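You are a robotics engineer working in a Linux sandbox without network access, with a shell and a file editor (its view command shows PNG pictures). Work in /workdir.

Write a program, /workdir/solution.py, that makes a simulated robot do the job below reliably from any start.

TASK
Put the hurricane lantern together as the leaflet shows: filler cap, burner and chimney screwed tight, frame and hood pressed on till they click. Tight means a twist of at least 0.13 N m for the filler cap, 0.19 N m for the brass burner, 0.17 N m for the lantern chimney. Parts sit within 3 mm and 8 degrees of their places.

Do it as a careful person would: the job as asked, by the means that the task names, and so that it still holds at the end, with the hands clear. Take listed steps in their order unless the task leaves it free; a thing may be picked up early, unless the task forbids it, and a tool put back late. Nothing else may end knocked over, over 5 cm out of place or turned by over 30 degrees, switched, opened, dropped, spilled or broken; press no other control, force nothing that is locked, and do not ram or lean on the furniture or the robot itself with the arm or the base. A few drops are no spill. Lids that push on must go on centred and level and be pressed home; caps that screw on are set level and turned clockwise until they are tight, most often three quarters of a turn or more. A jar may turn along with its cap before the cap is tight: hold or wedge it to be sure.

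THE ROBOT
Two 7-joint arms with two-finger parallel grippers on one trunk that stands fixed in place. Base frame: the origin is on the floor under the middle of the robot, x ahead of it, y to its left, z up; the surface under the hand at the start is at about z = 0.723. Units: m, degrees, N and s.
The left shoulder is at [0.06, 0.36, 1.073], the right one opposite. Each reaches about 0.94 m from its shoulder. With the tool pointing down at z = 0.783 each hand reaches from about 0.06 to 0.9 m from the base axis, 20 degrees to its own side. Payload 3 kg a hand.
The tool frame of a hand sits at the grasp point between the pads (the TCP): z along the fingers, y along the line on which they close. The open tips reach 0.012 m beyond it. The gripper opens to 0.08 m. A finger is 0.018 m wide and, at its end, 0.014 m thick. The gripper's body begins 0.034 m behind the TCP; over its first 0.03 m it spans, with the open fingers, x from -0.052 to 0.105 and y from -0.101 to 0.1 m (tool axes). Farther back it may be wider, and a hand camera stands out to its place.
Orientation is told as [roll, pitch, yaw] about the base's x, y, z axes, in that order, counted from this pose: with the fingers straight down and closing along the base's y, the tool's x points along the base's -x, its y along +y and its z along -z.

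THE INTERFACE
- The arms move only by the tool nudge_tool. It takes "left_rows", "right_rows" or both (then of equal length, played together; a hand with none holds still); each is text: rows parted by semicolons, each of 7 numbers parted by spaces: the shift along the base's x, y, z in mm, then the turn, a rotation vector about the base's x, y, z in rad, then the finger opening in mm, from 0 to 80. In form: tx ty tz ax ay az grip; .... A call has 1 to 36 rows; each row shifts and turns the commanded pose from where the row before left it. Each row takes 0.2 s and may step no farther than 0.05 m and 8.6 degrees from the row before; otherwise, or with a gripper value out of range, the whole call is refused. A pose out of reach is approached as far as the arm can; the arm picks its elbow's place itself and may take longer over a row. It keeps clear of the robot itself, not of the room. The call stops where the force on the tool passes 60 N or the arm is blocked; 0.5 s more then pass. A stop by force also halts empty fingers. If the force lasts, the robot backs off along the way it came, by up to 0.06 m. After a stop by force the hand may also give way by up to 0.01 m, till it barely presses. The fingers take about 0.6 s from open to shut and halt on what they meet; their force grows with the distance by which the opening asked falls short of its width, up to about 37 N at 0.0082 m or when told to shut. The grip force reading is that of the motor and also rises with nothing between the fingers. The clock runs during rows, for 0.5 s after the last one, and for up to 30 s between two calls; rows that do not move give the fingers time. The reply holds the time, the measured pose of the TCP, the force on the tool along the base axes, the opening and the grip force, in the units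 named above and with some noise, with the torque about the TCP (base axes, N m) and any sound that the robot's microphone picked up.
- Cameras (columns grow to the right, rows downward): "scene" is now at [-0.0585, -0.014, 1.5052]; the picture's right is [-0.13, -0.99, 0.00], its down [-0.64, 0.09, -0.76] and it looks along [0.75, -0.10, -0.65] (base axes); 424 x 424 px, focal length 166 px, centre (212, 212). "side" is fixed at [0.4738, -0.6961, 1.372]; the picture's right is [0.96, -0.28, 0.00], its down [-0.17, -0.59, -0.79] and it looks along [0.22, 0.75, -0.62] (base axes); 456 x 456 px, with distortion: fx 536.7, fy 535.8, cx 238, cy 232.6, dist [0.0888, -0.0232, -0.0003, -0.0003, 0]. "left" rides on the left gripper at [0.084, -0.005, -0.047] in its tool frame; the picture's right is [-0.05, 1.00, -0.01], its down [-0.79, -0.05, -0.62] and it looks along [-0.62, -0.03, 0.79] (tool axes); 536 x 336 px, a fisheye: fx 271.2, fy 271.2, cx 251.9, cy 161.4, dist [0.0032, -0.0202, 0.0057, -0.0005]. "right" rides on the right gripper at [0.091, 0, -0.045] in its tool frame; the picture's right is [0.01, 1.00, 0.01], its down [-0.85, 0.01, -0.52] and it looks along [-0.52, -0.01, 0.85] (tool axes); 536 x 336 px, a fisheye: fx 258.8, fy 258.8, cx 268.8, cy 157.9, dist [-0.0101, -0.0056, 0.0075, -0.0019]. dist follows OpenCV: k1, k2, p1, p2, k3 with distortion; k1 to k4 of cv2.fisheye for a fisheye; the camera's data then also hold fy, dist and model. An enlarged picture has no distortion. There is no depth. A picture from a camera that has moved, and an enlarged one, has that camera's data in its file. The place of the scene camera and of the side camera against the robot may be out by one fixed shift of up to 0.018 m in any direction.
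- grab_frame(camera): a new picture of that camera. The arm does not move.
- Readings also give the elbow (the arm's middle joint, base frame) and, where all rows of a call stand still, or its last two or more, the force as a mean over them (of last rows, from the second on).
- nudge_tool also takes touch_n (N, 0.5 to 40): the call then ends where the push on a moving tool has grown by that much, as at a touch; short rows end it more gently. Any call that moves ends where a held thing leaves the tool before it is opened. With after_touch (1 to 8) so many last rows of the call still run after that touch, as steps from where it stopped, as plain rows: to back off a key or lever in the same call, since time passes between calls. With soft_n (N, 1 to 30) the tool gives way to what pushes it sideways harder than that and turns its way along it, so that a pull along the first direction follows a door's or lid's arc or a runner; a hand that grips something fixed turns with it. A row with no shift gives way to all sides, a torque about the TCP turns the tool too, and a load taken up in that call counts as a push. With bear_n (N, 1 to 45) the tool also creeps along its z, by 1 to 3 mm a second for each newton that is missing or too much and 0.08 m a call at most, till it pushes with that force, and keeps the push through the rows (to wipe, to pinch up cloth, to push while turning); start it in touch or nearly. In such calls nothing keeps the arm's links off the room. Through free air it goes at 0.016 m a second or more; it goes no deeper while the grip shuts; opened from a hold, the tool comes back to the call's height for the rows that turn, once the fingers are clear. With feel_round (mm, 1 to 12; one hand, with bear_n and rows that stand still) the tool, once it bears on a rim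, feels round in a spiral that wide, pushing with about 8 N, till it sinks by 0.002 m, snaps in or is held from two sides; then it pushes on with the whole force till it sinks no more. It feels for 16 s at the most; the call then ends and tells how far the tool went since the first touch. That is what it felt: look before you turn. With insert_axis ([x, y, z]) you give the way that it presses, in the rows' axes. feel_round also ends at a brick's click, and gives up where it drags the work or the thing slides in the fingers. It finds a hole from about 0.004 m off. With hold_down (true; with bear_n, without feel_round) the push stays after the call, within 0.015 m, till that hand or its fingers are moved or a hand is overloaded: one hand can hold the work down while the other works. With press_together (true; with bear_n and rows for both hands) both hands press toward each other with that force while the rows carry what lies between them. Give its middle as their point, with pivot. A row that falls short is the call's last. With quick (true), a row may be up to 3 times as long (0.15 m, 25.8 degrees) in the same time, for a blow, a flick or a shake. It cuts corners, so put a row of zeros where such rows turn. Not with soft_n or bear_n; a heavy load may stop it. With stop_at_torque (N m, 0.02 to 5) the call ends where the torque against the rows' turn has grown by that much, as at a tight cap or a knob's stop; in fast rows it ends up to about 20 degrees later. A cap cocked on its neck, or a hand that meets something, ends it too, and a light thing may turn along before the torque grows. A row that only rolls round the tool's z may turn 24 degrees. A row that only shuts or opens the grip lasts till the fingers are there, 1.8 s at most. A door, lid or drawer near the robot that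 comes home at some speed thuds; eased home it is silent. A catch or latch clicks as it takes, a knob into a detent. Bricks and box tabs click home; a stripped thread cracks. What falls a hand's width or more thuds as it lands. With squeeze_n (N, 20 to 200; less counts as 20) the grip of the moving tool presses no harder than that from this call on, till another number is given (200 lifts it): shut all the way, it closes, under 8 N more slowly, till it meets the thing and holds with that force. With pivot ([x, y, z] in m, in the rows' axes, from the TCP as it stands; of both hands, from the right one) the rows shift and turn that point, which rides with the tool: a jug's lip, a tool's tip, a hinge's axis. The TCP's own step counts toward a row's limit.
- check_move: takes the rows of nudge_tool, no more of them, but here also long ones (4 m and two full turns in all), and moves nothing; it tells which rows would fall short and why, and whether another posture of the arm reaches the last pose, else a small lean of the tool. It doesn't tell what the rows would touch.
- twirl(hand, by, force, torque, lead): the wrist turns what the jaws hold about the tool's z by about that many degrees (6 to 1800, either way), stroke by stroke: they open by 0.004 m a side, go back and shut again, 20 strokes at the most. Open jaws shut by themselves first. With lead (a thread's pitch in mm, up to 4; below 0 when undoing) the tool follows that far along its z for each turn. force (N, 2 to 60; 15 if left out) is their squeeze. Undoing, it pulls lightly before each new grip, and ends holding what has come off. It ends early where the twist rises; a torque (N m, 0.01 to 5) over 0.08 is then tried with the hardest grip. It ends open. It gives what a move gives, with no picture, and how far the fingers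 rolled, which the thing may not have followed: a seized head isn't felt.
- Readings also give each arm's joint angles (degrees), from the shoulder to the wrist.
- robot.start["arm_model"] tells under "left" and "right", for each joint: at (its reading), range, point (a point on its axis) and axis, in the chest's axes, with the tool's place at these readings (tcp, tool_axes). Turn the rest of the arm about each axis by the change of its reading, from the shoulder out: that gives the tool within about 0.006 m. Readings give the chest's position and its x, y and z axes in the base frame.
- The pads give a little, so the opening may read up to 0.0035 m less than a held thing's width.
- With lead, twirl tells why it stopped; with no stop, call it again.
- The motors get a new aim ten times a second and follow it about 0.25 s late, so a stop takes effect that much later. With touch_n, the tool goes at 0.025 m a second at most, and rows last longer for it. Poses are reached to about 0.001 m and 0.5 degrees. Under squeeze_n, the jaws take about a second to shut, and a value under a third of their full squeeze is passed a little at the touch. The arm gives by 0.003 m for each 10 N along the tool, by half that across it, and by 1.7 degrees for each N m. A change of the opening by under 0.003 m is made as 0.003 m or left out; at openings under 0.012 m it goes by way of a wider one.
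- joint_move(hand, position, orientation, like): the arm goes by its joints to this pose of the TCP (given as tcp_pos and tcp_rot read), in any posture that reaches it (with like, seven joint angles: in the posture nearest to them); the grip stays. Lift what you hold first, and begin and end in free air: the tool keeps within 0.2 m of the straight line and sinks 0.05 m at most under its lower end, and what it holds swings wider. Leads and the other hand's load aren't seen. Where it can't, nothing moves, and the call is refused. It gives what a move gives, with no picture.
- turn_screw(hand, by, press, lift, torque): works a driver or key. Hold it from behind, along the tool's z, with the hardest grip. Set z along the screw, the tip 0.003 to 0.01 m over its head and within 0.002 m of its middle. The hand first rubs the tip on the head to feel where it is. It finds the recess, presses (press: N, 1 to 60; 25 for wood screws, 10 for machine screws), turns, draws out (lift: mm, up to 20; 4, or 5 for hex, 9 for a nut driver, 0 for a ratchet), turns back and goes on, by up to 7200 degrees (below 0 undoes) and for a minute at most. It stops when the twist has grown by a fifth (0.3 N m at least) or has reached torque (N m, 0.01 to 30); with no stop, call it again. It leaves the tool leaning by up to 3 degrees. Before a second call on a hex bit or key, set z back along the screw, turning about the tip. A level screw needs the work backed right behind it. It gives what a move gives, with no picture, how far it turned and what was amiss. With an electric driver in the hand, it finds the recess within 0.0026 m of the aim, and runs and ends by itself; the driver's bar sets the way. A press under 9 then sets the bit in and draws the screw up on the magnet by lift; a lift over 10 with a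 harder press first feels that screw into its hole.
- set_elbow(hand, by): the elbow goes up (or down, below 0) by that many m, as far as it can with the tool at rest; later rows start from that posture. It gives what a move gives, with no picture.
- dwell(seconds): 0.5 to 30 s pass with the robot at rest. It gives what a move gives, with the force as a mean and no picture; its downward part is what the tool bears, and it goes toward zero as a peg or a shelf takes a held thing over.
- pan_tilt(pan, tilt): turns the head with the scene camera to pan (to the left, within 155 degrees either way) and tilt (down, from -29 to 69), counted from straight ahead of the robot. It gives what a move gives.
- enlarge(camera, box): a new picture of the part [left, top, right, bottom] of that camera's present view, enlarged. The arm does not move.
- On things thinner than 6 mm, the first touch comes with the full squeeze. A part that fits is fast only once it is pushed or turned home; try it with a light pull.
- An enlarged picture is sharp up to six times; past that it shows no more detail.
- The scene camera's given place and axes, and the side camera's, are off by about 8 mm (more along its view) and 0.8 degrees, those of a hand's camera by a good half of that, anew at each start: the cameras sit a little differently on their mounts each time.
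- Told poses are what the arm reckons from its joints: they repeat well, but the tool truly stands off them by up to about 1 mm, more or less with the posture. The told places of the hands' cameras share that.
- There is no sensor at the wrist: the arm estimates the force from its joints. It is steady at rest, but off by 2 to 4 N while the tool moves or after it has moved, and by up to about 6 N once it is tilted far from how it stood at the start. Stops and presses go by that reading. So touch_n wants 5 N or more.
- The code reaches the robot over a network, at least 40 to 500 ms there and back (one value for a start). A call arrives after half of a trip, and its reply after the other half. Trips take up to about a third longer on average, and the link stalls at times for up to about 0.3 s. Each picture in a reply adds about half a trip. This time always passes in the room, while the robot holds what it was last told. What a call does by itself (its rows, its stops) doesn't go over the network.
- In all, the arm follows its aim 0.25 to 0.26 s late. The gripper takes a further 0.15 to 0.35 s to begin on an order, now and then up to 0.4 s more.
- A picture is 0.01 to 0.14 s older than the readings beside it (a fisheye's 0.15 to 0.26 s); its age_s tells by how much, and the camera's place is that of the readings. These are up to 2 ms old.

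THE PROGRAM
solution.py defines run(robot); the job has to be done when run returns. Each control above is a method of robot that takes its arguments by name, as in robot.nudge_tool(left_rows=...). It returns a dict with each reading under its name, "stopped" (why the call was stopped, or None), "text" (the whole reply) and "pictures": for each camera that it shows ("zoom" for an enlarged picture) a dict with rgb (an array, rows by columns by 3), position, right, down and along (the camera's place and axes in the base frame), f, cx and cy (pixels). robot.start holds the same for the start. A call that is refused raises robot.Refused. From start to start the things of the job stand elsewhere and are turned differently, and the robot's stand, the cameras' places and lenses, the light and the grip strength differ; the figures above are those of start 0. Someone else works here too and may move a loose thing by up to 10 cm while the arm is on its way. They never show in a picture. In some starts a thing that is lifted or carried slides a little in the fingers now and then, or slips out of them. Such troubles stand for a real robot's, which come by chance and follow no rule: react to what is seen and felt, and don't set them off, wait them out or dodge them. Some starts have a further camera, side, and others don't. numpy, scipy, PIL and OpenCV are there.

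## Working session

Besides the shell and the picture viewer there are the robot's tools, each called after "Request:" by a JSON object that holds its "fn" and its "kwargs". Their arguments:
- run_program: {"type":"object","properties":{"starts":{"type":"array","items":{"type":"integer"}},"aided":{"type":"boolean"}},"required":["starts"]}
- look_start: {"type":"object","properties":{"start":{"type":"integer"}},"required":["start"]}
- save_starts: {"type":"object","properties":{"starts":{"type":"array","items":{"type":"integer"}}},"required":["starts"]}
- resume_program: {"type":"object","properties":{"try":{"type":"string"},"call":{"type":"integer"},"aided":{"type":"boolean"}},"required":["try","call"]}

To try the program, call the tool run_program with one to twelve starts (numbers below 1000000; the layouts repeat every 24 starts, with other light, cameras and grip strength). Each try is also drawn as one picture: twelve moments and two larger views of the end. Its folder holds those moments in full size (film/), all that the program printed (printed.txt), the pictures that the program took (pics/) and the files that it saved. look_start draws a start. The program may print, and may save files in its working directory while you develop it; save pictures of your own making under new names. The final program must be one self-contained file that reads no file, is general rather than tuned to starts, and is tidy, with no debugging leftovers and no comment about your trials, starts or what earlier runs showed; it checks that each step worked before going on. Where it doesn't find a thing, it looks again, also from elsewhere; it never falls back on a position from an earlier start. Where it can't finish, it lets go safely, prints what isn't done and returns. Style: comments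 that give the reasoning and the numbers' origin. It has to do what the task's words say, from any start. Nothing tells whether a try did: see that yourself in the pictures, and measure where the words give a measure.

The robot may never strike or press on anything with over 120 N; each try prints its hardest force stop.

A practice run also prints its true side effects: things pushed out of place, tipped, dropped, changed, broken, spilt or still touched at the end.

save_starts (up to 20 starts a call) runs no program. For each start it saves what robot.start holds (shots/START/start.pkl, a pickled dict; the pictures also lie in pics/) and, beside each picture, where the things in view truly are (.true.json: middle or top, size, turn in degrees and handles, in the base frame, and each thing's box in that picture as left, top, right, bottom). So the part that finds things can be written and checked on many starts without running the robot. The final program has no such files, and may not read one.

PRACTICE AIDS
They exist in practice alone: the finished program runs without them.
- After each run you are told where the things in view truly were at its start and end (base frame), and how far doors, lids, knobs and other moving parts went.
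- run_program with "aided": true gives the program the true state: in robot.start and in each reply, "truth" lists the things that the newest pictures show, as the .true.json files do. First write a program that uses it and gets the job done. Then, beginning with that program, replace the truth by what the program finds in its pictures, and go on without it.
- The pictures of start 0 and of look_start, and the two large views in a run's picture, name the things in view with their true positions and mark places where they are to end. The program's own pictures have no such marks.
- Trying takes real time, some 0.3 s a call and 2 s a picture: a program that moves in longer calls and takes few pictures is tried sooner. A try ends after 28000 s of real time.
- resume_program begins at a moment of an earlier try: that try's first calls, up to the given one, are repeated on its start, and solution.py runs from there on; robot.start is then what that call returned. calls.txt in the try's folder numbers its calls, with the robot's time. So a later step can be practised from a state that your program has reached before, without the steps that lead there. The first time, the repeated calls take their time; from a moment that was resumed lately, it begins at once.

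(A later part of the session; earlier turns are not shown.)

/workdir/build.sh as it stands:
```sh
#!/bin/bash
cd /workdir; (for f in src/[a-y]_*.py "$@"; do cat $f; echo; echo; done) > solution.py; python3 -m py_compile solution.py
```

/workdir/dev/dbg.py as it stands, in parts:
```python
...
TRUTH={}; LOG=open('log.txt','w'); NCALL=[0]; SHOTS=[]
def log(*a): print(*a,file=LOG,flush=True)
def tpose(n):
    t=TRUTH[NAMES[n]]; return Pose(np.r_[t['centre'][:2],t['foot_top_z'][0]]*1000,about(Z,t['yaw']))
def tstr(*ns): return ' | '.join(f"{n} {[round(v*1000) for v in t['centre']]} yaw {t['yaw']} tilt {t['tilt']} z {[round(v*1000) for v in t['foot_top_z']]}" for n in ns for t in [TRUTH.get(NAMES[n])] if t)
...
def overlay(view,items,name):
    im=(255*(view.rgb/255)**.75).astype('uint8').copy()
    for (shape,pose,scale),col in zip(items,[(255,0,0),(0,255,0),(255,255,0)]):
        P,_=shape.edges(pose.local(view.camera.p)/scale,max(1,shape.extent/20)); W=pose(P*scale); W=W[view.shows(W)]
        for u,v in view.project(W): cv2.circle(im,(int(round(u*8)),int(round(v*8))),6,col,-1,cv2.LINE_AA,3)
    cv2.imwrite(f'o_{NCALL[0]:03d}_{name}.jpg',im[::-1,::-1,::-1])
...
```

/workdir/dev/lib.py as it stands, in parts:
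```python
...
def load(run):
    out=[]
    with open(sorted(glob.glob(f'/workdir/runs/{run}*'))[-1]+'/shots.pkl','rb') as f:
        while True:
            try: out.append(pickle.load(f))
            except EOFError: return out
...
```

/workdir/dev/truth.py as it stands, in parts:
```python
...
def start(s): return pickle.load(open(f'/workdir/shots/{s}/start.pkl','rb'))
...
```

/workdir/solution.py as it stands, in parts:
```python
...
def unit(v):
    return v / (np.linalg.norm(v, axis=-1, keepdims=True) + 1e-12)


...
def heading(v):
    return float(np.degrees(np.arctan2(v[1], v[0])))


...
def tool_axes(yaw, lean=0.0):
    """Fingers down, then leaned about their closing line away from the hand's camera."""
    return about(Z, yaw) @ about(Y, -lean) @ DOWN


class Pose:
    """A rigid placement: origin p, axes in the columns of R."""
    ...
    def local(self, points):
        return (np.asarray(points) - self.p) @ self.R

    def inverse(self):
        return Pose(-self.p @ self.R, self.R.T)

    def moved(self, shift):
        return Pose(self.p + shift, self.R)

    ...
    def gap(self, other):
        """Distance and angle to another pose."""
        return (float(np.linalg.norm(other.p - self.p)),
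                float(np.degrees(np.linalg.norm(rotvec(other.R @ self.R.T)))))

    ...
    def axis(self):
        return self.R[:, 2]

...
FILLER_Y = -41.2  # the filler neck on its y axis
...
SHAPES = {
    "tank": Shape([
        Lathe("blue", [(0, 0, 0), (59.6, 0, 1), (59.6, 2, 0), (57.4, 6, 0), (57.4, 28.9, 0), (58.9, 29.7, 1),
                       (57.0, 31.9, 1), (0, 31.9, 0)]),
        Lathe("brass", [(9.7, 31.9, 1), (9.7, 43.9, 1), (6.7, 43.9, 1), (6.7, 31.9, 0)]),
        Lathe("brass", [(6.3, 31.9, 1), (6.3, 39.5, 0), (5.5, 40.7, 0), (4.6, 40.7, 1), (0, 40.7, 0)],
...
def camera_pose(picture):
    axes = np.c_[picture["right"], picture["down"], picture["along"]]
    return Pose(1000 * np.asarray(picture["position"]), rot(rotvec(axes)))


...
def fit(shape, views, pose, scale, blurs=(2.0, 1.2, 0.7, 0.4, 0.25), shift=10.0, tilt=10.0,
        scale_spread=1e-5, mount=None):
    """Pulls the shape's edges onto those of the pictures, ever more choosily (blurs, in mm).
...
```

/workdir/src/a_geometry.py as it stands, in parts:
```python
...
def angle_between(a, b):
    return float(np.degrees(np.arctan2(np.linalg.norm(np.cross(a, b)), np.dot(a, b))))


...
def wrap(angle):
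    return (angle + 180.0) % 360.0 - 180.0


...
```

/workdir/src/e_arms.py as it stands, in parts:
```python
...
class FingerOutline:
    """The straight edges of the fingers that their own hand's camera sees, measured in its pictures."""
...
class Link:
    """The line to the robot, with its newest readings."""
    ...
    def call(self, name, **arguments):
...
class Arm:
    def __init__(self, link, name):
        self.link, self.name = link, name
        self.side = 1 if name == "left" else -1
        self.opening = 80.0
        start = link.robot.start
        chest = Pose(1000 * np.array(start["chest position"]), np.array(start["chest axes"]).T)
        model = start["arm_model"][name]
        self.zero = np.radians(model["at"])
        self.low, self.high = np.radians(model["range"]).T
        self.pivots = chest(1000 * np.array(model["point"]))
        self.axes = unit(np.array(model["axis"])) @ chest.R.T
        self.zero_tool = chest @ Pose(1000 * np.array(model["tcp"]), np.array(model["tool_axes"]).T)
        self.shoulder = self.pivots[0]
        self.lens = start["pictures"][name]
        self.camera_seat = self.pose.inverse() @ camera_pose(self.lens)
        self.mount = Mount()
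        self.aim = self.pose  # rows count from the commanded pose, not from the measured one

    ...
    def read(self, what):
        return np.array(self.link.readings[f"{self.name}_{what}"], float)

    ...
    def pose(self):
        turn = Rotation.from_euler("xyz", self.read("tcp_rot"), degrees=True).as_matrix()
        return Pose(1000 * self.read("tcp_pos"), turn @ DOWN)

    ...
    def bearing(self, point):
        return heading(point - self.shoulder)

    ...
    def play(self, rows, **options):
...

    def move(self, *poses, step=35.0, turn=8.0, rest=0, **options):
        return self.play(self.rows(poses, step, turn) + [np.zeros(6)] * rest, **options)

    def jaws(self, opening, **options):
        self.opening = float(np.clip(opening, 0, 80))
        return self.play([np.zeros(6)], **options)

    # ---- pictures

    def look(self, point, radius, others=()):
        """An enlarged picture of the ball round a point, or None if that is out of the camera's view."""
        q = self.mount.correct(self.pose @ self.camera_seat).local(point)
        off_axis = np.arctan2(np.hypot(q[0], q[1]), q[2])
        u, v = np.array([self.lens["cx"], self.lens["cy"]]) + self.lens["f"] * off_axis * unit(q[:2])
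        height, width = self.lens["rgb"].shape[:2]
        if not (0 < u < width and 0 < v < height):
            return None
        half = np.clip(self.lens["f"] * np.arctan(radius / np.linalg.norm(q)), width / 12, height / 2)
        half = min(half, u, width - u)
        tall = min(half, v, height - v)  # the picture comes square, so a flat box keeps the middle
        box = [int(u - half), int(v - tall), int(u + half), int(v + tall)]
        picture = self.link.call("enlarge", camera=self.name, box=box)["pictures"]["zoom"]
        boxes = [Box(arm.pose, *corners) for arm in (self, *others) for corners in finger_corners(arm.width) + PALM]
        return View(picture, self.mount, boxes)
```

```bash
cd /workdir && cat >> dev/dbg.py <<'E'
import io,base64,zlib
RESUME=None
def checkpoint(name,state,robot):
    G=globals()
    class P(pickle.Pickler):
        def persistent_id(s,o):
            if o is robot: return 'robot'
            if isinstance(o,type) and G.get(o.__name__) is o: return o.__name__
            if isinstance(o,Shape):
                for k,v in SHAPES.items():
                    if v is o: return 'S:'+k
    with open(f'ck_{name}.pkl','wb') as f: P(f).dump((NCALL[0],TRUTH,state))
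    log('CHECKPOINT',name,'call',NCALL[0])
def restore(robot):
    class U(pickle.Unpickler):
        def persistent_load(s,i): return robot if i=='robot' else SHAPES[i[2:]] if i[:2]=='S:' else globals()[i]
    NCALL[0],t,state=U(io.BytesIO(zlib.decompress(base64.b85decode(RESUME)))).load(); TRUTH.update(t); return state
E
cat > dev/res.sh <<'E'
#!/bin/bash
# res.sh RUN NAME : append checkpoint to solution.py
cd /workdir; d=$(ls -d runs/$1* | tail -1)
python3 -c "
import base64,zlib
print('RESUME=%r'%base64.b85encode(zlib.compress(open('$d/ck_$2.pkl','rb').read())))" >> solution.py
echo $d; grep "CHECKPOINT $2 " $d/log.txt; wc -c solution.py
E
chmod +x dev/res.sh
python3 - <<'E'
p='/workdir/src/e_arms.py'; s=open(p).read()
s=s.replace('''        self.lens = start["pictures"][name]
        self.camera_seat = self.pose.inverse() @ camera_pose(self.lens)
''','''        picture = start["pictures"][name]
        self.lens = picture["f"], np.array([picture["cx"], picture["cy"]]), picture["rgb"].shape[1::-1]
        self.camera_seat = self.pose.inverse() @ camera_pose(picture)
''')
s=s.replace('''        u, v = np.array([self.lens["cx"], self.lens["cy"]]) + self.lens["f"] * off_axis * unit(q[:2])
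        height, width = self.lens["rgb"].shape[:2]
''','''        f, centre, (width, height) = self.lens
        u, v = centre + f * off_axis * unit(q[:2])
''').replace('self.lens["f"] * np.arctan','f * np.arctan')
s=s.replace('''    # ---- pictures
''','''    def twirl(self, **arguments):
        reply = self.link.call("twirl", hand=self.name, **arguments)
        self.aim, self.opening = self.pose, self.width
        return reply

    # ---- pictures
''')
open(p,'w').write(s)
E
cat > dev/p0.py <<'E'
class S: scale=1.0
st=S()
def viewpose(a,P,yaw,lean,d,off=20):
    R=tool_axes(yaw,lean); ray=R@np.array([-np.sin(np.radians(off)),0,np.cos(np.radians(off))])
    return Pose(P-ray*d-R@a.camera_seat.p,R)
def travel(a,pose,z=900,**k):
    p0=a.aim; z=max(z,min(p0.p[2],pose.p[2]))
    return a.move(Pose([*p0.p[:2],max(z,p0.p[2])],p0.R),Pose([*pose.p[:2],max(z,pose.p[2])],pose.R),pose,**k)
def settle(a,pose):
    for _ in range(2):
        if a.pose.gap(pose)[0]>.35: a.move(Pose(a.aim.p+pose.p-a.pose.p,a.aim.R))
def park(a): a.opening=80; travel(a,Pose([450,400*a.side,1000],tool_axes(0)),z=1000)
def calibrate(a,guess,ss=.03):
    c=guess(SHAPES['tank'].middle); az=a.bearing(c); vs=[]; A=[]
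    for lean,d,off,w in [(5,330,25,10),(15,150,30,80)]:
        a.opening=w; a.move(viewpose(a,c,az,lean,d,off),rest=3); vs.append(a.look(c,75))
        v=a.look(a.pose(-8*Z),w/2+38); v.boxes=[]; A.append((v,FingerOutline(a.width),a.pose))
    F=fit(SHAPES['tank'],vs,guess,st.scale,blurs=(5,3,3,2,1.2,.7,.4,.25,.25),tilt=.05,scale_spread=ss,mount=a.mount,anchors=A)
    log('calib',a.name,F.pose.p,heading(F.pose.R[:,0]),F.scale,F.support,a.mount.error,tstr('tank')); st.scale=F.scale
    return F.pose
def see(a,n,guess,tilt=.05,shift=5,views=(),tag='',shape=None,rad=None):
    sh=shape or SHAPES[n]; TAG[0]=n+tag; v=a.look(guess(sh.middle),rad or sh.extent+8)
    if v is None: log('no view',n); st.sup=0; return guess,None
    F=fit(sh,[*views,v],guess,st.scale,tilt=tilt,shift=shift); overlay(v,[(sh,F.pose,st.scale)],n+tag); st.sup=F.support
    log('see',n,tag,F.pose.p,'d',F.pose.p-guess.p,'axis',np.degrees(F.pose.axis[:2]),'yaw %.1f'%heading(F.pose.R[:,0]),round(F.support,2),tstr(n))
    return F.pose,v
def locate(a,n,guess,tilt=.05,d=200,shape=None,z=900):
    c=guess((shape or SHAPES[n]).middle); az=a.bearing(c)
    travel(a,viewpose(a,c,az-25,10,d,28),z=z,rest=2); P,v=see(a,n,guess,tilt,shape=shape)
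    a.move(viewpose(a,c,az+25,10,d,28),rest=2); return see(a,n,P,tilt,views=[v],shape=shape)[0]
def fetch(a,n,grasp,opening,z=900,up=25,**k):
    for _ in range(3):
        a.opening=80; P=locate(a,n,tpose(n),z=z); g=grasp(P); a.opening=opening; travel(a,g.moved(up*Z),z=min(z,a.aim.p[2]),rest=2); see(a,n,P,tag='pre')
        if np.linalg.norm(tpose(n).p-P.p)<5: break
    a.move(g,step=10); settle(a,g); a.jaws(0,**k); return a.pose.inverse()@P
def snap(link,P,name,rad=90):
    pic=st.side; q=camera_pose(pic).local(P); u,v=np.array([pic['cx'],pic['cy']])+pic['f']*q[:2]/q[2]; h=pic['f']*rad/q[2]
    z=link.call('enlarge',camera='side',box=[int(max(0,u-h)),int(max(0,v-h)),int(min(456,u+h)),int(min(456,v+h))])['pictures']['zoom']
    cv2.imwrite(f'o_{NCALL[0]:03d}_{name}.jpg',z['rgb'][...,::-1])
def begin(robot):
    global st; KEEP[0]=True
    if RESUME: st=restore(robot)
    else:
        st.link=Link(robot); st.L,st.R=Arm(st.link,'left'),Arm(st.link,'right'); st.side={k:v for k,v in robot.start['pictures']['side'].items() if k!='rgb'}
    return st.link,st.L,st.R
def ck(n): checkpoint(n,st,st.link.robot)
E
cat > dev/p1.py <<'E'
def run(robot):
    link,L,R=begin(robot)
    calibrate(R,tpose('tank')) if not park(L) else 0; park(R)
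    T=calibrate(L,tpose('tank')); s=st.scale
    fetch(L,'tank',lambda T:Pose(T(s*31.9*Z)+14*Z,tool_axes(L.bearing(T.p),0)),32); g=L.aim
    L.move(g.moved(8*Z),step=4)
    d=np.array([-65,-30,0]); L.move(L.aim.moved(d),step=15); L.move(g.moved(d-3*Z),touch_n=8); L.jaws(40)
    st.T=T=locate(L,'tank',T.moved(d)); ck('tank')
    for n,gz,op,seat,top in (('cap',13.5,36,FILLER_Y*Y,40.7),('burner',14,46,0*Y,43.9)):
        st.held=held=fetch(L,n,lambda P:Pose(P(gz*Z),tool_axes(L.bearing(P.p))),op)
        tgt=T(s*(seat+top*Z)); yaw=L.bearing(tgt)
        if n=='cap': yaw=yaw+(heading(T.R[:,1])-yaw+90)%180-90
        H=Pose(tgt+(gz+12)*Z,tool_axes(yaw)); travel(L,H,z=850,rest=2)
        P,_=see(L,n,L.pose@held,tilt=3,shift=1.5,tag='held'); st.held=held=L.pose.inverse()@P; log('held',held.p)
        see(L,'tank',T,tag='hover')
        H=Pose(tgt+(gz+1)*Z,H.R); L.move(H,step=6); settle(L,H); ck(n+'_over')
        L.move(L.aim.moved(-12*Z),step=1,touch_n=6); link.call('dwell',seconds=.5)
        P,_=see(L,n,L.pose@held,tilt=3,shift=1.5,tag='on'); log('depth',(tgt-P.p))
        for k in range(2):
            L.twirl(by=400,force=25,torque=.25,lead=2)
            see(L,n,P,tilt=3,tag='tw'); log(tstr('tank'))
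        L.jaws(op); st.T=T=locate(L,'tank',tpose('tank')); log(tstr(n)); ck(n)
E
./build.sh dev/dbg.py dev/p0.py dev/p1.py
```

```text
(no output)
```

Request:
{"fn": "run_program", "kwargs": {"starts": [20], "aided": true}}

```text
start 20: the program ran to its end; ended at 188 s after 84 calls; force stops 0; side effects: none; picture: runs/009_start20/film.png
truly, at the start (base frame, m): lantern tank middle [0.784, 0.091, 0.75], turned -172.0 degrees; wick holder middle [0.843, 0.235, 0.753], turned -144.0 degrees; burner cone middle [0.7, 0.179, 0.751], turned -173.0 degrees; globe plate middle [0.766, 0.33, 0.743], turned 48.0 degrees; glass globe middle [0.73, -0.104, 0.763], turned -10.0 degrees; wire guard middle [0.861, -0.177, 0.751], turned 148.0 degrees; filler cap middle [0.682, 0.287, 0.734], turned -130.0 degrees; brass burner middle [0.592, 0.222, 0.742], turned 95.0 degrees; lantern frame middle [0.672, -0.208, 0.745], turned -180.0 degrees; lantern chimney middle [0.648, 0.0, 0.743], turned -35.0 degrees; lantern hood middle [0.55, 0.032, 0.735], turned 105.0 degrees
truly, at the end (base frame, m): lantern tank middle [0.69, 0.091, 0.75], turned 112.0 degrees; wick holder middle [0.843, 0.235, 0.753], turned -144.0 degrees; burner cone middle [0.7, 0.179, 0.751], turned -173.0 degrees; globe plate middle [0.766, 0.33, 0.743], turned 48.0 degrees; glass globe middle [0.73, -0.104, 0.763], turned -10.0 degrees; wire guard middle [0.861, -0.177, 0.751], turned 148.0 degrees; filler cap middle [0.728, 0.106, 0.767], turned 124.0 degrees; brass burner middle [0.69, 0.091, 0.78], turned -121.0 degrees; lantern frame middle [0.672, -0.208, 0.745], turned -180.0 degrees; lantern chimney middle [0.648, 0.0, 0.743], turned -34.0 degrees; lantern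 hood middle [0.55, 0.032, 0.735], turned 105.0 degrees; grey felt board middle [0.744, 0.06, 0.743], turned -84.0 degrees; lantern leaflet middle [1.011, 0.106, 0.853], turned -82.0 degrees; yellow baby t-shirt middle [0.821, -0.41, 0.756], its own corners (two of the hem, then the upper outer ends) [[0.789, -0.433, 0.731], [0.768, -0.371, 0.726], [0.774, -0.355, 0.725], [0.891, -0.453, 0.725]], the middle of its top edge [0.806, -0.376, 0.758], 21% lying open
```

```bash
cd /workdir; d=$(ls -d runs/* | tail -1); echo $d; grep -v '^  #' $d/log.txt | cut -c1-190; grep -E 'twirl|touch|dwell' $d/log.txt | cut -c1-420; tail -3 $d/calls.txt
```

```text
runs/009_start20
calib right [783.51  90.76 726.18] -172.2213147464908 0.9970841575598632 0.7110885428995322 [ 4.12 -3.27 -3.89 -6.64 -1.86 -5.08] tank [784, 91, 750] yaw -172.0 tilt 0 z [727, 774]
calib left [783.59  91.21 726.31] -172.4236388806244 0.9966922745960191 0.6877186281159409 [ 1.49 -1.23  0.05 -7.11 -0.21 -3.29] tank [784, 91, 750] yaw -172.0 tilt 0 z [727, 774]
see tank  [783.77  91.07 726.32] d [-0.23  0.07 -0.68] axis [ 0.02 -0.01] yaw -172.4 0.69 tank [784, 91, 750] yaw -172.0 tilt 0 z [727, 774]
see tank  [783.53  91.37 726.61] d [-0.24  0.3   0.29] axis [ 0.08 -0.03] yaw -172.4 0.7 tank [784, 91, 750] yaw -172.0 tilt 0 z [727, 774]
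see tank pre [783.62  91.79 726.37] d [ 0.1   0.42 -0.24] axis [ 0.1  -0.03] yaw -172.5 0.66 tank [784, 91, 750] yaw -172.0 tilt 0 z [727, 774]
see tank  [719.15  61.69 726.1 ] d [ 0.56  0.48 -0.2 ] axis [ 0.06 -0.02] yaw -172.9 0.71 tank [719, 61, 750] yaw -173.0 tilt 0 z [727, 774]
see tank  [719.19  61.81 726.38] d [0.04 0.12 0.28] axis [ 0.1  -0.04] yaw -172.9 0.7 tank [719, 61, 750] yaw -173.0 tilt 0 z [727, 774]
CHECKPOINT tank call 30
see cap  [681.15 287.51 725.7 ] d [-0.85  0.51 -1.3 ] axis [-0. -0.] yaw -130.0 0.82 cap [682, 287, 734] yaw -130.0 tilt 0 z [727, 741]
see cap  [681.22 287.49 725.78] d [ 0.07 -0.01  0.08] axis [-0. -0.] yaw -130.0 0.81 cap [682, 287, 734] yaw -130.0 tilt 0 z [727, 741]
see cap pre [681.45 287.73 725.44] d [ 0.23  0.24 -0.34] axis [-0. -0.] yaw -130.0 0.74 cap [682, 287, 734] yaw -130.0 tilt 0 z [727, 741]
see cap held [714.14 101.17 777.89] d [-0.42 -1.48 -0.29] axis [0.12 0.37] yaw 153.7 0.78 cap [714, 102, 787] yaw 154.0 tilt 0 z [779, 794]
held [-1.93 -0.27 14.4 ]
see tank hover [718.89  60.94 726.22] d [-0.3  -0.87 -0.16] axis [ 0.11 -0.05] yaw -172.9 0.54 tank [719, 61, 750] yaw -173.0 tilt 0 z [727, 774]
CHECKPOINT cap_over call 45
see cap on [715.26 100.43 761.32] d [ 0.5   0.06 -0.27] axis [0.09 0.68] yaw 153.7 0.8 cap [715, 101, 770] yaw 154.0 tilt 0 z [763, 777]
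depth [-1.05  2.1   5.66]
see cap tw [711.94  97.94 759.8 ] d [-3.32 -2.49 -1.52] axis [0.41 0.22] yaw 153.7 0.72 cap [712, 98, 768] yaw 118.0 tilt 0 z [761, 775]
tank [721, 58, 750] yaw -168.0 tilt 0 z [727, 774]
see cap tw [714.98 102.99 758.36] d [-0.28  2.55 -2.96] axis [ 0.36 -0.08] yaw 153.7 0.8 cap [715, 103, 767] yaw 168.0 tilt 0 z [759, 774]
tank [698, 66, 750] yaw 155.0 tilt 0 z [727, 774]
see tank  [698.    66.13 726.32] d [-0.    0.13 -0.68] axis [ 0.02 -0.02] yaw 154.8 0.66 tank [698, 66, 750] yaw 155.0 tilt 0 z [727, 774]
see tank  [698.08  66.11 726.36] d [ 0.08 -0.03  0.05] axis [ 0.05 -0.02] yaw 154.8 0.65 tank [698, 66, 750] yaw 155.0 tilt 0 z [727, 774]
cap [715, 103, 767] yaw 168.0 tilt 0 z [759, 774]
CHECKPOINT cap call 57
see burner  [591.89 221.77 725.62] d [-0.11  0.77 -1.38] axis [0. 0.] yaw 95.0 0.75 burner [592, 221, 742] yaw 95.0 tilt 0 z [727, 757]
see burner  [591.71 221.97 726.05] d [-0.18  0.2   0.43] axis [0. 0.] yaw 95.0 0.76 burner [592, 221, 742] yaw 95.0 tilt 0 z [727, 757]
see burner pre [592.27 221.8  726.67] d [ 0.57 -0.16  0.63] axis [0. 0.] yaw 95.0 0.69 burner [592, 221, 742] yaw 95.0 tilt 0 z [727, 757]
see burner held [698.7   66.65 782.63] d [-0.07 -0.54  0.38] axis [ 0.18 -0.16] yaw 84.9 0.69 burner [699, 66, 798] yaw 84.0 tilt 0 z [783, 814]
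held [-0.51 -0.06 13.57]
see tank hover [697.98  66.43 726.6 ] d [-0.09  0.32  0.24] axis [ 0.07 -0.03] yaw 154.8 0.44 tank [698, 66, 750] yaw 155.0 tilt 0 z [727, 774]
CHECKPOINT burner_over call 72
see burner on [698.02  66.47 770.57] d [-0.18  0.71 -0.07] axis [ 0.52 -0.38] yaw 84.9 0.66 burner [698, 65, 786] yaw 84.0 tilt 0 z [771, 802]
depth [ 0.09 -0.38 -0.45]
see burner tw [701.14  68.59 772.13] d [3.11 2.12 1.56] axis [ 1.78 -2.25] yaw 84.9 0.18 burner [690, 91, 780] yaw -121.0 tilt 0 z [765, 796]
tank [690, 91, 750] yaw 112.0 tilt 0 z [727, 774]
see burner tw [700.9   68.73 771.52] d [2.88 2.26 0.95] axis [ 1.55 -1.45] yaw 84.9 0.2 burner [690, 91, 780] yaw -121.0 tilt 0 z [765, 796]
tank [690, 91, 750] yaw 112.0 tilt 0 z [727, 774]
see tank  [689.88  91.06 726.51] d [-0.12  0.06 -0.49] axis [ 0.02 -0.02] yaw 111.7 0.53 tank [690, 91, 750] yaw 112.0 tilt 0 z [727, 774]
see tank  [689.91  91.27 726.74] d [0.03 0.21 0.23] axis [ 0.06 -0.04] yaw 111.8 0.54 tank [690, 91, 750] yaw 112.0 tilt 0 z [727, 774]
burner [690, 91, 780] yaw -121.0 tilt 0 z [765, 796]
CHECKPOINT burner call 84
  #25 nudge t35.5 {'touch_n': 8} l [719.1 61.7 772.7] [ 0.1 0. -20.3] F[ 0.2 0.1 -2.3] M[0.05 0. 0.05] w18.8 g61.9 ["stopped in row 1 (left hand): the force on the tool changed by as much as was asked; the commanded pose now lies on the row's line, as far along as the tool got"]
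  #46 nudge t63.3 {'touch_n': 6} l [714.8 102.3 776. ] [ -0.1 0.1 -83. ] F[-0.8 0.6 0. ] M[ 0.05 -0.02 0.18] w21.1 g61.9 ["stopped in row 8 (left hand): the force on the tool changed by as much as was asked; the commanded pose now lies on the row's line, as far along as the tool got"]
  #47 dwell t64.4 {'seconds': 0.5}  
  #49 twirl t94.0 {'by': 400, 'force': 25, 'torque': 0.25, 'lead': 2} l [714.4 101.9 774.5] [ -0.4 0.1 -123.3] F[-0.3 1. -2.1] M[-0.1 0.08 0.08] w34.3 g0.1 ['fingers rolled: 400.0', 'strokes: 4']
  #51 twirl t124.0 {'by': 400, 'force': 25, 'torque': 0.25, 'lead': 2} l [714.3 102.9 773.7] [ -0.8 0.1 -163. ] F[ 0.6 0.1 -2.8] M[0.01 0.08 0.09] w33.3 g0.0 ['fingers rolled: 400.0', 'strokes: 4']
  #73 nudge t153.1 {'touch_n': 6} l [697.7 66. 784.1] [ 0.2 -0.2 -25. ] F[ 1.2 1.5 -2.5] M[-0.19 0.18 0.07] w32.3 g61.6 ["stopped in row 5 (left hand): the force on the tool changed by as much as was asked; the commanded pose now lies on the row's line, as far along as the tool got"]
  #74 dwell t154.1 {'seconds': 0.5}  
  #76 twirl t179.3 {'by': 400, 'force': 25, 'torque': 0.25, 'lead': 2} l [699.9 66.7 780.9] [ -0.1 -0.1 -55. ] F[ 0.1 -0.2 -0.7] M[ 0.18 -0.02 -0.01] w0.0 g12.0 ['fingers rolled: 210.0', 'strokes: 2', 'stopped: the grip shut on nothing']
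  #78 twirl t181.5 {'by': 400, 'force': 25, 'torque': 0.25, 'lead': 2} l [699.9 66.7 780.9] [ -0.1 -0.1 -55. ] F[ 0. -0.2 -0.7] M[ 0.17 -0.01 -0.02] w0.0 g11.9 ['fingers rolled: 0.0', 'strokes: 0', 'stopped: the jaws are shut, and hold nothing']
82 185.4 s enlarge
83 187.9 s nudge_tool
84 188.0 s enlarge
```

```bash
cd /workdir && cat > dev/p3.py <<'E'
def roll(a,by,n=1,rest=3,**k): return a.play([np.r_[0,0,0,0,0,np.radians(by/n)]]*n+[np.zeros(6)]*rest,**k)
def run(robot):
    link,L,R=begin(robot); T=st.T
    L.move(L.aim.moved(8*Z))
    for k in range(4): roll(L,45,3)
    for by in (-5,-5,-20,-20,-20,5,5,60): roll(L,by,3)
    P,_=see(L,'cap',L.pose@st.held,tilt=3,shift=1.5,tag='held')
    L.move(L.aim.moved(-20*Z),step=1,touch_n=6)
    roll(L,0,rest=5,bear_n=15)
    for stroke in range(3):
        for k in range(10):
            r=roll(L,-30,4,bear_n=15,stop_at_torque=.3,hold_down=True)
            if k%3==0 or r['stopped']: see(L,'cap',L.pose@st.held,tilt=3,shift=1.5,tag='t'); log(tstr('tank'))
            if r['stopped']: break
        if r['stopped']: break
        L.jaws(32); roll(L,300,15); L.jaws(0); ck('stroke%d'%stroke)
    link.call('dwell',seconds=1)
    for k in range(8):
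        r=roll(L,-3,2,bear_n=25,hold_down=True)
        if k%2: see(L,'cap',L.pose@st.held,tilt=3,shift=1.5,tag='t'); log(tstr('tank'))
    L.jaws(32);link.call('dwell',seconds=1); see(L,'cap',L.pose@st.held,tilt=3,shift=1.5,tag='t')
E
./build.sh dev/dbg.py dev/p0.py dev/p3.py; dev/res.sh 009 cap_over; cat > dev/lg.sh <<'E'
#!/bin/bash
cd /workdir; d=$(ls -d runs/$1* | tail -1); echo $d; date
sed -e "s/; the commanded pose now lies on the row's line, as far along as the tool got//; s/the force on the tool changed by as much as was asked/TOUCH/; s/  */ /g; s/'//g" $d/log.txt
E
chmod +x dev/lg.sh
```

```text
runs/009_start20
CHECKPOINT cap_over call 45
42904 solution.py
```

Request:
{"fn": "resume_program", "kwargs": {"try": "009_start20", "call": 45, "aided": true}}

```text
start 20: the program ran to its end; ended at 136 s after 51 calls; force stops 0; side effects: hl tank is still touched; picture: runs/010_start20/film.png
truly, at the start (base frame, m): lantern tank middle [0.784, 0.091, 0.75], turned -172.0 degrees; wick holder middle [0.843, 0.235, 0.753], turned -144.0 degrees; burner cone middle [0.7, 0.179, 0.751], turned -173.0 degrees; globe plate middle [0.766, 0.33, 0.743], turned 48.0 degrees; glass globe middle [0.73, -0.104, 0.763], turned -10.0 degrees; wire guard middle [0.861, -0.177, 0.751], turned 148.0 degrees; filler cap middle [0.682, 0.287, 0.734], turned -130.0 degrees; brass burner middle [0.592, 0.222, 0.742], turned 95.0 degrees; lantern frame middle [0.672, -0.208, 0.745], turned -180.0 degrees; lantern chimney middle [0.648, 0.0, 0.743], turned -35.0 degrees; lantern hood middle [0.55, 0.032, 0.735], turned 105.0 degrees
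truly, at the end (base frame, m): lantern tank middle [0.678, 0.098, 0.75], turned 94.0 degrees; wick holder middle [0.843, 0.235, 0.753], turned -144.0 degrees; burner cone middle [0.645, 0.204, 0.751], turned 137.0 degrees; globe plate middle [0.766, 0.33, 0.743], turned 48.0 degrees; glass globe middle [0.731, -0.104, 0.763], turned -10.0 degrees; wire guard middle [0.861, -0.178, 0.751], turned 148.0 degrees; filler cap middle [0.719, 0.101, 0.768], turned -83.0 degrees; brass burner middle [0.592, 0.221, 0.742], turned 95.0 degrees; lantern frame middle [0.672, -0.208, 0.745], turned -180.0 degrees; lantern chimney middle [0.649, 0.0, 0.743], turned -35.0 degrees; lantern hood middle [0.55, 0.032, 0.735], turned 105.0 degrees; grey felt board middle [0.745, 0.06, 0.743], turned -84.0 degrees; lantern leaflet middle [1.011, 0.106, 0.853], turned -82.0 degrees; teal pile middle [0.721, 0.528, 0.77], turned -84.0 degrees; folded baby t-shirt middle [0.728, 0.527, 0.75], turned -84.0 degrees; folded baby t-shirt middle [0.723, 0.528, 0.73], turned -85.0 degrees
```

```bash
cd /workdir; dev/lg.sh | sed 's/{bear_n[^}]*}//; s/^see.* cap \[/cap [/' | cut -c1-260
```

```text
runs/010_start20
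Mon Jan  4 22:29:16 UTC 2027
 #46 nudge t61.9 l [714. 103. 789.4] [ -0.1 0.1 -83. ] F[-0.1 0.9 -0.9] M[0.02 0.04 0.11] w21.1 g62.5 
 #47 nudge t63.7 l [714.3 103.1 789.6] [ 0.1 0.3 -38.2] F[ 0.5 1.2 -1.5] M[-0.09 0.22 0.09] w21.1 g62.5 
 #48 nudge t65.6 l [714.2 102.8 790.2] [-0.2 0.1 7.2] F[-0.5 0.6 -0.1] M[-0.02 0.1 0.13] w21.1 g62.1 
 #49 nudge t67.4 l [714.2 102.7 790.2] [ 0. -0.1 51.6] F[-0.3 0.6 -2.4] M[ 0. -0.07 -0.04] w21.1 g61.9 
 #50 nudge t69.2 l [714.2 102.8 789.5] [ 0. 0.1 97. ] F[-0.7 0.1 -2. ] M[0.05 0.01 0.09] w21.1 g62.2 
 #51 nudge t71.0 l [714.2 103.1 789.5] [ 0. 0.1 92. ] F[-0.9 0.4 -2.1] M[-0.01 -0.06 0.1 ] w21.1 g62.1 
 #52 nudge t72.7 l [714.4 102.2 789.7] [ 0. 0.1 86.9] F[ 0. 0. -1.5] M[0.04 0.06 0.1 ] w21.1 g61.7 
 #53 nudge t74.5 l [714.2 103. 789.5] [ 0. 0. 67.1] F[-1.7 1.1 -1.1] M[-0.15 -0.03 -0.03] w21.1 g62.1 
 #54 nudge t76.3 l [715. 102.9 789.3] [-0.2 0.3 47.3] F[-0.8 0.1 -0.9] M[ 0.02 0.07 -0.09] w21.1 g61.6 
 #55 nudge t78.0 l [714.8 103. 789.5] [-0.1 0.3 27.2] F[ 0.7 0.4 -2.4] M[ 0.11 0.1 -0.16] w21.1 g62.2 
 #56 nudge t79.8 l [714.8 102.8 789.6] [-0.2 0.3 31.9] F[ 0.3 -0.1 -2. ] M[ 0.16 0.03 -0.05] w21.1 g61.8 
 #57 nudge t81.6 l [714.9 103. 789.7] [-0.2 0.3 36.9] F[ 0.1 0.5 -2.4] M[ 0.02 -0.05 -0.06] w21.1 g62.3 
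 #58 nudge t83.3 l [714.8 102.6 789.5] [-0.1 0.2 97. ] F[-0.6 -0.5 -1.7] M[0.17 0.04 0.02] w21.1 g61.5 
cap [715, 102, 784] yaw -26.0 tilt 0 z [777, 791]
 #60 nudge t87.2 {touch_n: 6} l [714.4 102.6 775.6] [ 0. 0.1 97. ] F[-0.1 -0.2 -0.7] M[0.13 0.06 0. ] w21.1 g61.6 ["stopped in row 16 (left hand): TOUCH"]
 #61 nudge t89.0  l [715.3 102.4 775.5] [-0.1 0.2 97. ] F[-3.9 1.7 13.4] M[ 0.2 0.21 -0.03] w21.1 g62.2 
 #62 nudge t91.4  l [715.3 102.3 775.4] [-0.1 0.3 67.1] F[-4.5 0.6 15.1] M[0.21 0.28 0.05] w21.1 g62.4 
cap [716, 102, 770] yaw -56.0 tilt 0 z [763, 777]
tank [720, 61, 750] yaw -173.0 tilt 0 z [727, 774]
 #64 nudge t93.5  l [715.3 102.3 775.2] [-0.1 0.2 37. ] F[-4.1 2.5 14.3] M[0.08 0.24 0.08] w21.1 g61.6 
 #65 nudge t95.5  l [715.4 102.4 775.1] [-0.1 0.1 7.1] F[-4.1 2.2 13.7] M[ 0.09 0.19 -0.02] w21.1 g62.1 
 #66 nudge t97.4  l [715.7 102.6 775. ] [ 0. -0.1 -22.9] F[-4.8 1.8 13.9] M[0.1 0.17 0.03] w21.1 g62.0 
cap [716, 102, 769] yaw -146.0 tilt 0 z [762, 777]
tank [721, 61, 750] yaw -173.0 tilt 0 z [727, 774]
 #68 nudge t99.5  l [716.4 102.6 775.1] [ 0. -0.2 -52.7] F[-2.5 2.4 14.9] M[ 0.09 0.05 -0.04] w21.1 g61.9 
 #69 nudge t101.5  l [716.8 102.6 774.9] [ 0.2 -0.3 -82.8] F[-3.4 2.3 14.9] M[ 0.14 0.16 -0.01] w21.1 g61.8 
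 #70 nudge t103.5  l [717.3 102.6 774.6] [ 0.2 0.1 -112.9] F[ 0.5 2.9 15.1] M[0.01 0.22 0.01] w21.1 g61.6 
cap [717, 101, 769] yaw 125.0 tilt 0 z [762, 776]
tank [722, 60, 750] yaw -174.0 tilt 0 z [727, 774]
 #72 nudge t105.6  l [717.5 102.3 774.5] [ 0.2 0.4 -142.8] F[ 1. -0.2 16.4] M[-0.01 0.17 0.05] w21.1 g62.4 
 #73 nudge t107.6  l [717.5 101.9 774.4] [ 0.2 0.4 -172.8] F[ 0.9 0.2 13.9] M[0.02 0.03 0.08] w21.1 g61.7 
 #74 nudge t109.5  l [717.4 101.6 774.2] [ -0.1 0.7 157.3] F[ 1.6 -0.3 14.6] M[ 0.04 0.12 -0.1 ] w21.1 g61.8 
cap [717, 101, 768] yaw 35.0 tilt 0 z [761, 776]
tank [721, 60, 750] yaw -174.0 tilt 0 z [727, 774]
 #76 nudge t110.7 l [716.2 102.1 770.9] [ 0. 0.2 156.9] F[-0.4 0.7 11.7] M[-0.02 0.27 -0.1 ] w32.0 g0.0 
 #77 nudge t114.8 l [716. 101.8 770.7] [ 0.1 0.1 96.9] F[-0.7 -0.7 8.6] M[-0.03 0.2 0.19] w32.0 g0.2 
 #78 nudge t116.0 l [716.3 102.1 770.9] [-0.2 0.3 97. ] F[-1.6 -0.4 9.2] M[-0.06 0.01 0.11] w21.5 g61.9 
CHECKPOINT stroke0 call 78
 #79 nudge t117.8  l [717.3 103.3 771.2] [-0.2 0.2 75.9] F[-1.3 0.6 1.4] M[-0.04 -0.12 0.11] w21.5 g62.0 [stopped in row 4 (left hand): the torque grew by the amount asked; the commanded pose is now the measured one]
cap [717, 102, 769] yaw -60.0 tilt 0 z [761, 776]
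tank [677, 94, 750] yaw 101.0 tilt 0 z [727, 774]
 #81 dwell t119.5 {seconds: 1} 
 #82 nudge t121.1  l [719.4 101.9 770.7] [-0.2 0.2 72.9] F[-6.5 4.1 23.3] M[0.09 0.18 0.11] w21.5 g61.9 
 #83 nudge t122.6  l [719.9 101.5 770.7] [-0.2 0.2 70.1] F[-6.5 3.9 25.8] M[0.11 0.29 0.18] w21.5 g62.4 
cap [720, 100, 768] yaw -66.0 tilt 0 z [761, 776]
tank [679, 94, 750] yaw 99.0 tilt 0 z [727, 773]
 #85 nudge t124.4  l [720.3 101.2 771.1] [-0.3 0.2 67.3] F[-1.3 0.4 23.8] M[0.14 0.72 0.25] w21.5 g61.9 
 #86 nudge t125.9  l [720.5 101.1 771.1] [-0.3 0.2 64.3] F[-4.5 0.5 26. ] M[0.2 0.4 0.26] w21.5 g61.7 
cap [720, 100, 768] yaw -71.0 tilt 0 z [761, 775]
tank [680, 95, 750] yaw 97.0 tilt 0 z [727, 773]
 #88 nudge t127.7  l [720.8 101. 771.1] [-0.3 0.2 61.3] F[-6.2 1.4 28. ] M[0.25 0.34 0.23] w21.5 g61.7 
 #89 nudge t129.2  l [720.9 101.1 770.8] [-0.3 0.1 58.3] F[-3.2 1.7 24.2] M[0.1 0.24 0.22] w21.5 g61.7 
cap [721, 100, 768] yaw -78.0 tilt 0 z [761, 775]
tank [680, 96, 750] yaw 95.0 tilt 0 z [727, 773]
 #91 nudge t131.0  l [721.1 100.9 770.8] [-0.3 0.1 55.3] F[-3.1 1.2 24.3] M[0.15 0.55 0.35] w21.5 g61.9 
 #92 nudge t132.5  l [721. 100.6 770.8] [-0.3 0.1 52.6] F[-0.7 0.6 24.5] M[0.22 0.73 0.41] w21.8 g62.2 
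cap [721, 99, 768] yaw -83.0 tilt 0 z [761, 775]
tank [680, 97, 750] yaw 93.0 tilt 0 z [727, 773]
 #94 nudge t133.8 l [721.7 100.1 770.9] [-0.1 -0.1 52.4] F[ 0.4 -1.4 24.6] M[0.39 0.56 0.22] w31.4 g0.1 
 #95 dwell t135.4 {seconds: 1} 
cap [719, 101, 768] yaw -83.0 tilt 0 z [761, 775]
```

```bash
cd /workdir && cat >> dev/p0.py <<'E'
def roll(a,by,n=1,rest=3,pre=0,**k): return a.play([np.zeros(6)]*pre+[np.r_[0,0,0,0,0,np.radians(by/n)]]*n+[np.zeros(6)]*rest,**k)
def peek(a,*ns): a.look(a.pose(10*Z),70); log(tstr(*ns))
E
cat > dev/p3.py <<'E'
def run(robot):
    link,L,R=begin(robot); T=st.T; KEEP[0]=False
    L.move(L.aim.moved(3*Z)); roll(L,180,9)
    L.move(L.aim.moved(-20*Z),step=1,touch_n=6)
    roll(L,-300,13,pre=3,bear_n=8); peek(L,'tank','cap')
    L.jaws(32); L.move(L.aim.moved(4*Z)); roll(L,300,13); L.jaws(0)
    roll(L,-240,20,pre=4,bear_n=30,stop_at_torque=.35); peek(L,'tank','cap')
    L.jaws(32); roll(L,wrap(97-L.read('tcp_rot')[2]-180)+180,13); L.jaws(0); ck('s3')
    y0=tpose('tank').R[:,0]
    for k in range(14):
        r=roll(L,-20,4,pre=0 if k else 4,bear_n=30,hold_down=True); peek(L,'tank','cap')
        if angle_between(y0,tpose('tank').R[:,0])>6: break
    link.call('dwell',seconds=1); link.call('dwell',seconds=2)
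    for b in (30,30,45,45,45): roll(L,-4,2,bear_n=b,hold_down=True); peek(L,'tank','cap')
    roll(L,0,bear_n=1); L.jaws(32); link.call('dwell',seconds=1); peek(L,'tank','cap')
E
./build.sh dev/dbg.py dev/p0.py dev/p3.py; dev/res.sh 009 cap_over
```

```text
runs/009_start20
CHECKPOINT cap_over call 45
42894 solution.py
```

Request:
{"fn": "resume_program", "kwargs": {"try": "009_start20", "call": 45, "aided": true}}

```text
start 20: the program ran to its end; ended at 114 s after 32 calls; force stops 0; side effects: the hand isn't clear of hl filler; picture: runs/011_start20/film.png
truly, at the start (base frame, m): lantern tank middle [0.784, 0.091, 0.75], turned -172.0 degrees; wick holder middle [0.843, 0.235, 0.753], turned -144.0 degrees; burner cone middle [0.7, 0.179, 0.751], turned -173.0 degrees; globe plate middle [0.766, 0.33, 0.743], turned 48.0 degrees; glass globe middle [0.73, -0.104, 0.763], turned -10.0 degrees; wire guard middle [0.861, -0.177, 0.751], turned 148.0 degrees; filler cap middle [0.682, 0.287, 0.734], turned -130.0 degrees; brass burner middle [0.592, 0.222, 0.742], turned 95.0 degrees; lantern frame middle [0.672, -0.208, 0.745], turned -180.0 degrees; lantern chimney middle [0.648, 0.0, 0.743], turned -35.0 degrees; lantern hood middle [0.55, 0.032, 0.735], turned 105.0 degrees
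truly, at the end (base frame, m): lantern tank middle [0.657, 0.091, 0.75], turned 87.0 degrees; wick holder middle [0.843, 0.235, 0.753], turned -144.0 degrees; burner cone middle [0.709, 0.2, 0.751], turned -172.0 degrees; globe plate middle [0.766, 0.33, 0.743], turned 48.0 degrees; glass globe middle [0.731, -0.104, 0.763], turned -10.0 degrees; wire guard middle [0.861, -0.178, 0.751], turned 148.0 degrees; filler cap middle [0.698, 0.088, 0.768], turned 168.0 degrees; brass burner middle [0.593, 0.221, 0.742], turned 95.0 degrees; lantern frame middle [0.672, -0.208, 0.745], turned 180.0 degrees; lantern chimney middle [0.646, -0.022, 0.743], turned -36.0 degrees; lantern hood middle [0.55, 0.032, 0.735], turned 105.0 degrees; grey felt board middle [0.745, 0.059, 0.743], turned -84.0 degrees; lantern leaflet middle [1.011, 0.106, 0.853], turned -82.0 degrees; teal pile middle [0.721, 0.528, 0.77], turned -84.0 degrees; folded baby t-shirt middle [0.728, 0.527, 0.75], turned -84.0 degrees; folded baby t-shirt middle [0.723, 0.528, 0.73], turned -85.0 degrees
```

```bash
cd /workdir; dev/lg.sh | sed 's/, hold_down: True//; s/^see.* cap \[/cap [/' | cut -c1-260
```

```text
runs/011_start20
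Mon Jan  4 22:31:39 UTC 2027
 #46 nudge t61.9 l [714.1 102.9 784.6] [ -0.1 0.1 -83. ] F[-0.9 0.8 -1. ] M[ 0.05 -0.03 0.1 ] w21.1 g62.5 
 #47 nudge t64.9 l [714.5 102.4 784.6] [-0.2 0.3 96.9] F[-0.2 -0.1 0.3] M[0. 0.11 0.09] w21.1 g62.5 
 #48 nudge t68.2 {touch_n: 6} l [714.1 102.5 775.8] [-0.1 0.2 96.9] F[0.1 0.3 0.2] M[0.05 0.22 0.09] w21.1 g62.0 ["stopped in row 14 (left hand): TOUCH"]
 #49 nudge t73.6 {bear_n: 8} l [715.6 101.9 774.3] [ 0. 0.4 157. ] F[-1.2 -0.5 8.7] M[0.14 0.33 0.1 ] w21.1 g62.1 
tank [720, 61, 750] yaw -173.0 tilt 0 z [727, 774] | cap [715, 102, 769] yaw 34.0 tilt 0 z [761, 776]
 #51 nudge t75.1 l [715.6 101.9 774.3] [ 0. 0.3 157.1] F[ 0.2 -0.5 -1.7] M[0.07 0.18 0.1 ] w32.0 g0.1 
 #52 nudge t75.9 l [714.5 103.2 772.3] [ -0.1 0.3 157.1] F[-0.2 -0.9 -1.3] M[0.12 0.16 0.07] w32.0 g0.1 
 #53 nudge t79.7 l [714.5 103. 772.2] [-0.1 0.2 97. ] F[ 0.4 0.1 -1.7] M[0.02 0.03 0.13] w32.0 g0.0 
 #54 nudge t80.8 l [714.3 103. 772.3] [-0.1 0.2 97. ] F[-0.2 0.1 -1.3] M[0.01 0.01 0.13] w20.8 g61.6 
 #55 nudge t87.8 {bear_n: 30, stop_at_torque: 0.35} l [719.6 99.7 770.9] [ 0. 0. -142.2] F[1.4 1.2 3.4] M[0. 0.21 0. ] w20.5 g61.8 [stopped in row 25 (left hand): the torque grew by the amount asked; the commanded pose is now the measured one]
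tank [685, 120, 750] yaw 61.0 tilt 0 z [727, 774] | cap [721, 100, 768] yaw 153.0 tilt 0 z [761, 775]
 #57 nudge t89.0 l [719.4 99.5 770.9] [ 0. 0. -142.3] F[-0.3 0.8 4. ] M[-0.03 0.09 -0.01] w31.4 g0.1 
 #58 nudge t92.8 l [719.5 100.1 771.1] [ 0.2 0. 96.9] F[-0.3 1.9 -1.7] M[-0.08 0.06 0.03] w31.4 g0.1 
 #59 nudge t94.0 l [719.4 98.9 770.8] [ 0.2 0. 96.9] F[-0.3 1.2 -0.7] M[-0.12 0.04 0.06] w0.0 g47.8 
CHECKPOINT s3 call 59
 #60 nudge t96.7 {bear_n: 30} l [722.4 96.2 770.9] [-0.5 0.4 77.2] F[-4.1 0.2 28.1] M[-0.09 0.35 0.18] w0.0 g47.0 
tank [664, 69, 750] yaw 104.0 tilt 0 z [727, 774] | cap [704, 79, 768] yaw -175.0 tilt 0 z [761, 775]
 #62 dwell t98.4 {seconds: 1} 
 #63 dwell t101.0 {seconds: 2} 
 #64 nudge t102.6 {bear_n: 30} l [722. 96.1 770.8] [-0.4 0.5 73.5] F[-5.2 -0.7 29.3] M[0.05 0.4 0.23] w0.0 g47.4 
tank [662, 73, 750] yaw 100.0 tilt 0 z [727, 774] | cap [703, 80, 768] yaw -178.0 tilt 0 z [761, 775]
 #66 nudge t104.3 {bear_n: 30} l [722.1 95.9 770.8] [-0.4 0.4 69.4] F[-4.1 -1. 25.3] M[0.01 0.29 0.22] w0.0 g47.6 
tank [661, 77, 750] yaw 97.0 tilt 0 z [727, 774] | cap [702, 82, 768] yaw 178.0 tilt 0 z [761, 775]
 #68 nudge t106.0 {bear_n: 45} l [723. 95.6 770.7] [-0.4 0.5 65.6] F[-10.7 1.9 46.1] M[0.09 0.58 0.24] w0.0 g47.6 
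tank [661, 80, 750] yaw 93.0 tilt 0 z [727, 774] | cap [702, 82, 768] yaw 174.0 tilt 0 z [761, 775]
 #70 nudge t107.6 {bear_n: 45} l [723.8 95.2 770.7] [-0.5 0.5 61.6] F[-10.9 0.9 46.1] M[0.03 0.62 0.31] w0.0 g48.1 
tank [661, 84, 750] yaw 89.0 tilt 0 z [727, 774] | cap [702, 83, 768] yaw 170.0 tilt 0 z [761, 775]
 #72 nudge t109.3 {bear_n: 45} l [724. 94.9 770.7] [-0.5 0.1 57.6] F[-6.1 0.1 43.9] M[0.03 0.53 0.28] w0.0 g46.8 
tank [661, 88, 750] yaw 85.0 tilt 0 z [727, 774] | cap [701, 85, 768] yaw 166.0 tilt 0 z [761, 775]
 #74 nudge t110.8 {bear_n: 1} l [719.5 99.3 770.8] [ 0.1 -0.1 57.4] F[ 0.3 -1. 1.1] M[ 0.22 -0.06 0.09] w0.0 g48.1 
 #75 nudge t112.4 l [719.2 99.4 771. ] [ 0.3 -0.1 57.3] F[-1.3 -0.5 -1.1] M[ 0.19 -0.05 0.12] w32.0 g0.1 
 #76 dwell t114.0 {seconds: 1} 
tank [657, 91, 750] yaw 87.0 tilt 0 z [727, 774] | cap [698, 88, 768] yaw 168.0 tilt 0 z [761, 775]
```

```bash
cd /workdir && cat > dev/p3.py <<'E'
def run(robot):
    link,L,R=begin(robot); T=st.T; KEEP[0]=False
    up=lambda d:(log('up',d),L.play([np.r_[0,0,d,0,0,0]]+[np.zeros(6)]*2))
    touch=lambda:L.move(L.aim.moved(-20*Z),step=1,touch_n=6)
    touch(); up(.2); up(2); up(2); touch()
    r=roll(L,0,pre=3,bear_n=8); print(r['text']); print([k for k in r])
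    link.call('dwell',seconds=.5); up(.2); up(2); up(2); up(2); touch()
    roll(L,0,pre=3,bear_n=25); link.call('dwell',seconds=.5); roll(L,0); up(.2); up(2); up(4); up(4); touch()
    roll(L,60,4,pre=3,bear_n=8); link.call('dwell',seconds=.5); up(.2); up(2); up(2); up(2); touch()
    roll(L,-90,4,pre=3,bear_n=8); link.call('dwell',seconds=.5); L.jaws(32); link.call('dwell',seconds=.5); up(4); up(2); 
E
./build.sh dev/dbg.py dev/p0.py dev/p3.py; dev/res.sh 009 cap_over
```

```text
runs/009_start20
CHECKPOINT cap_over call 45
42731 solution.py
```

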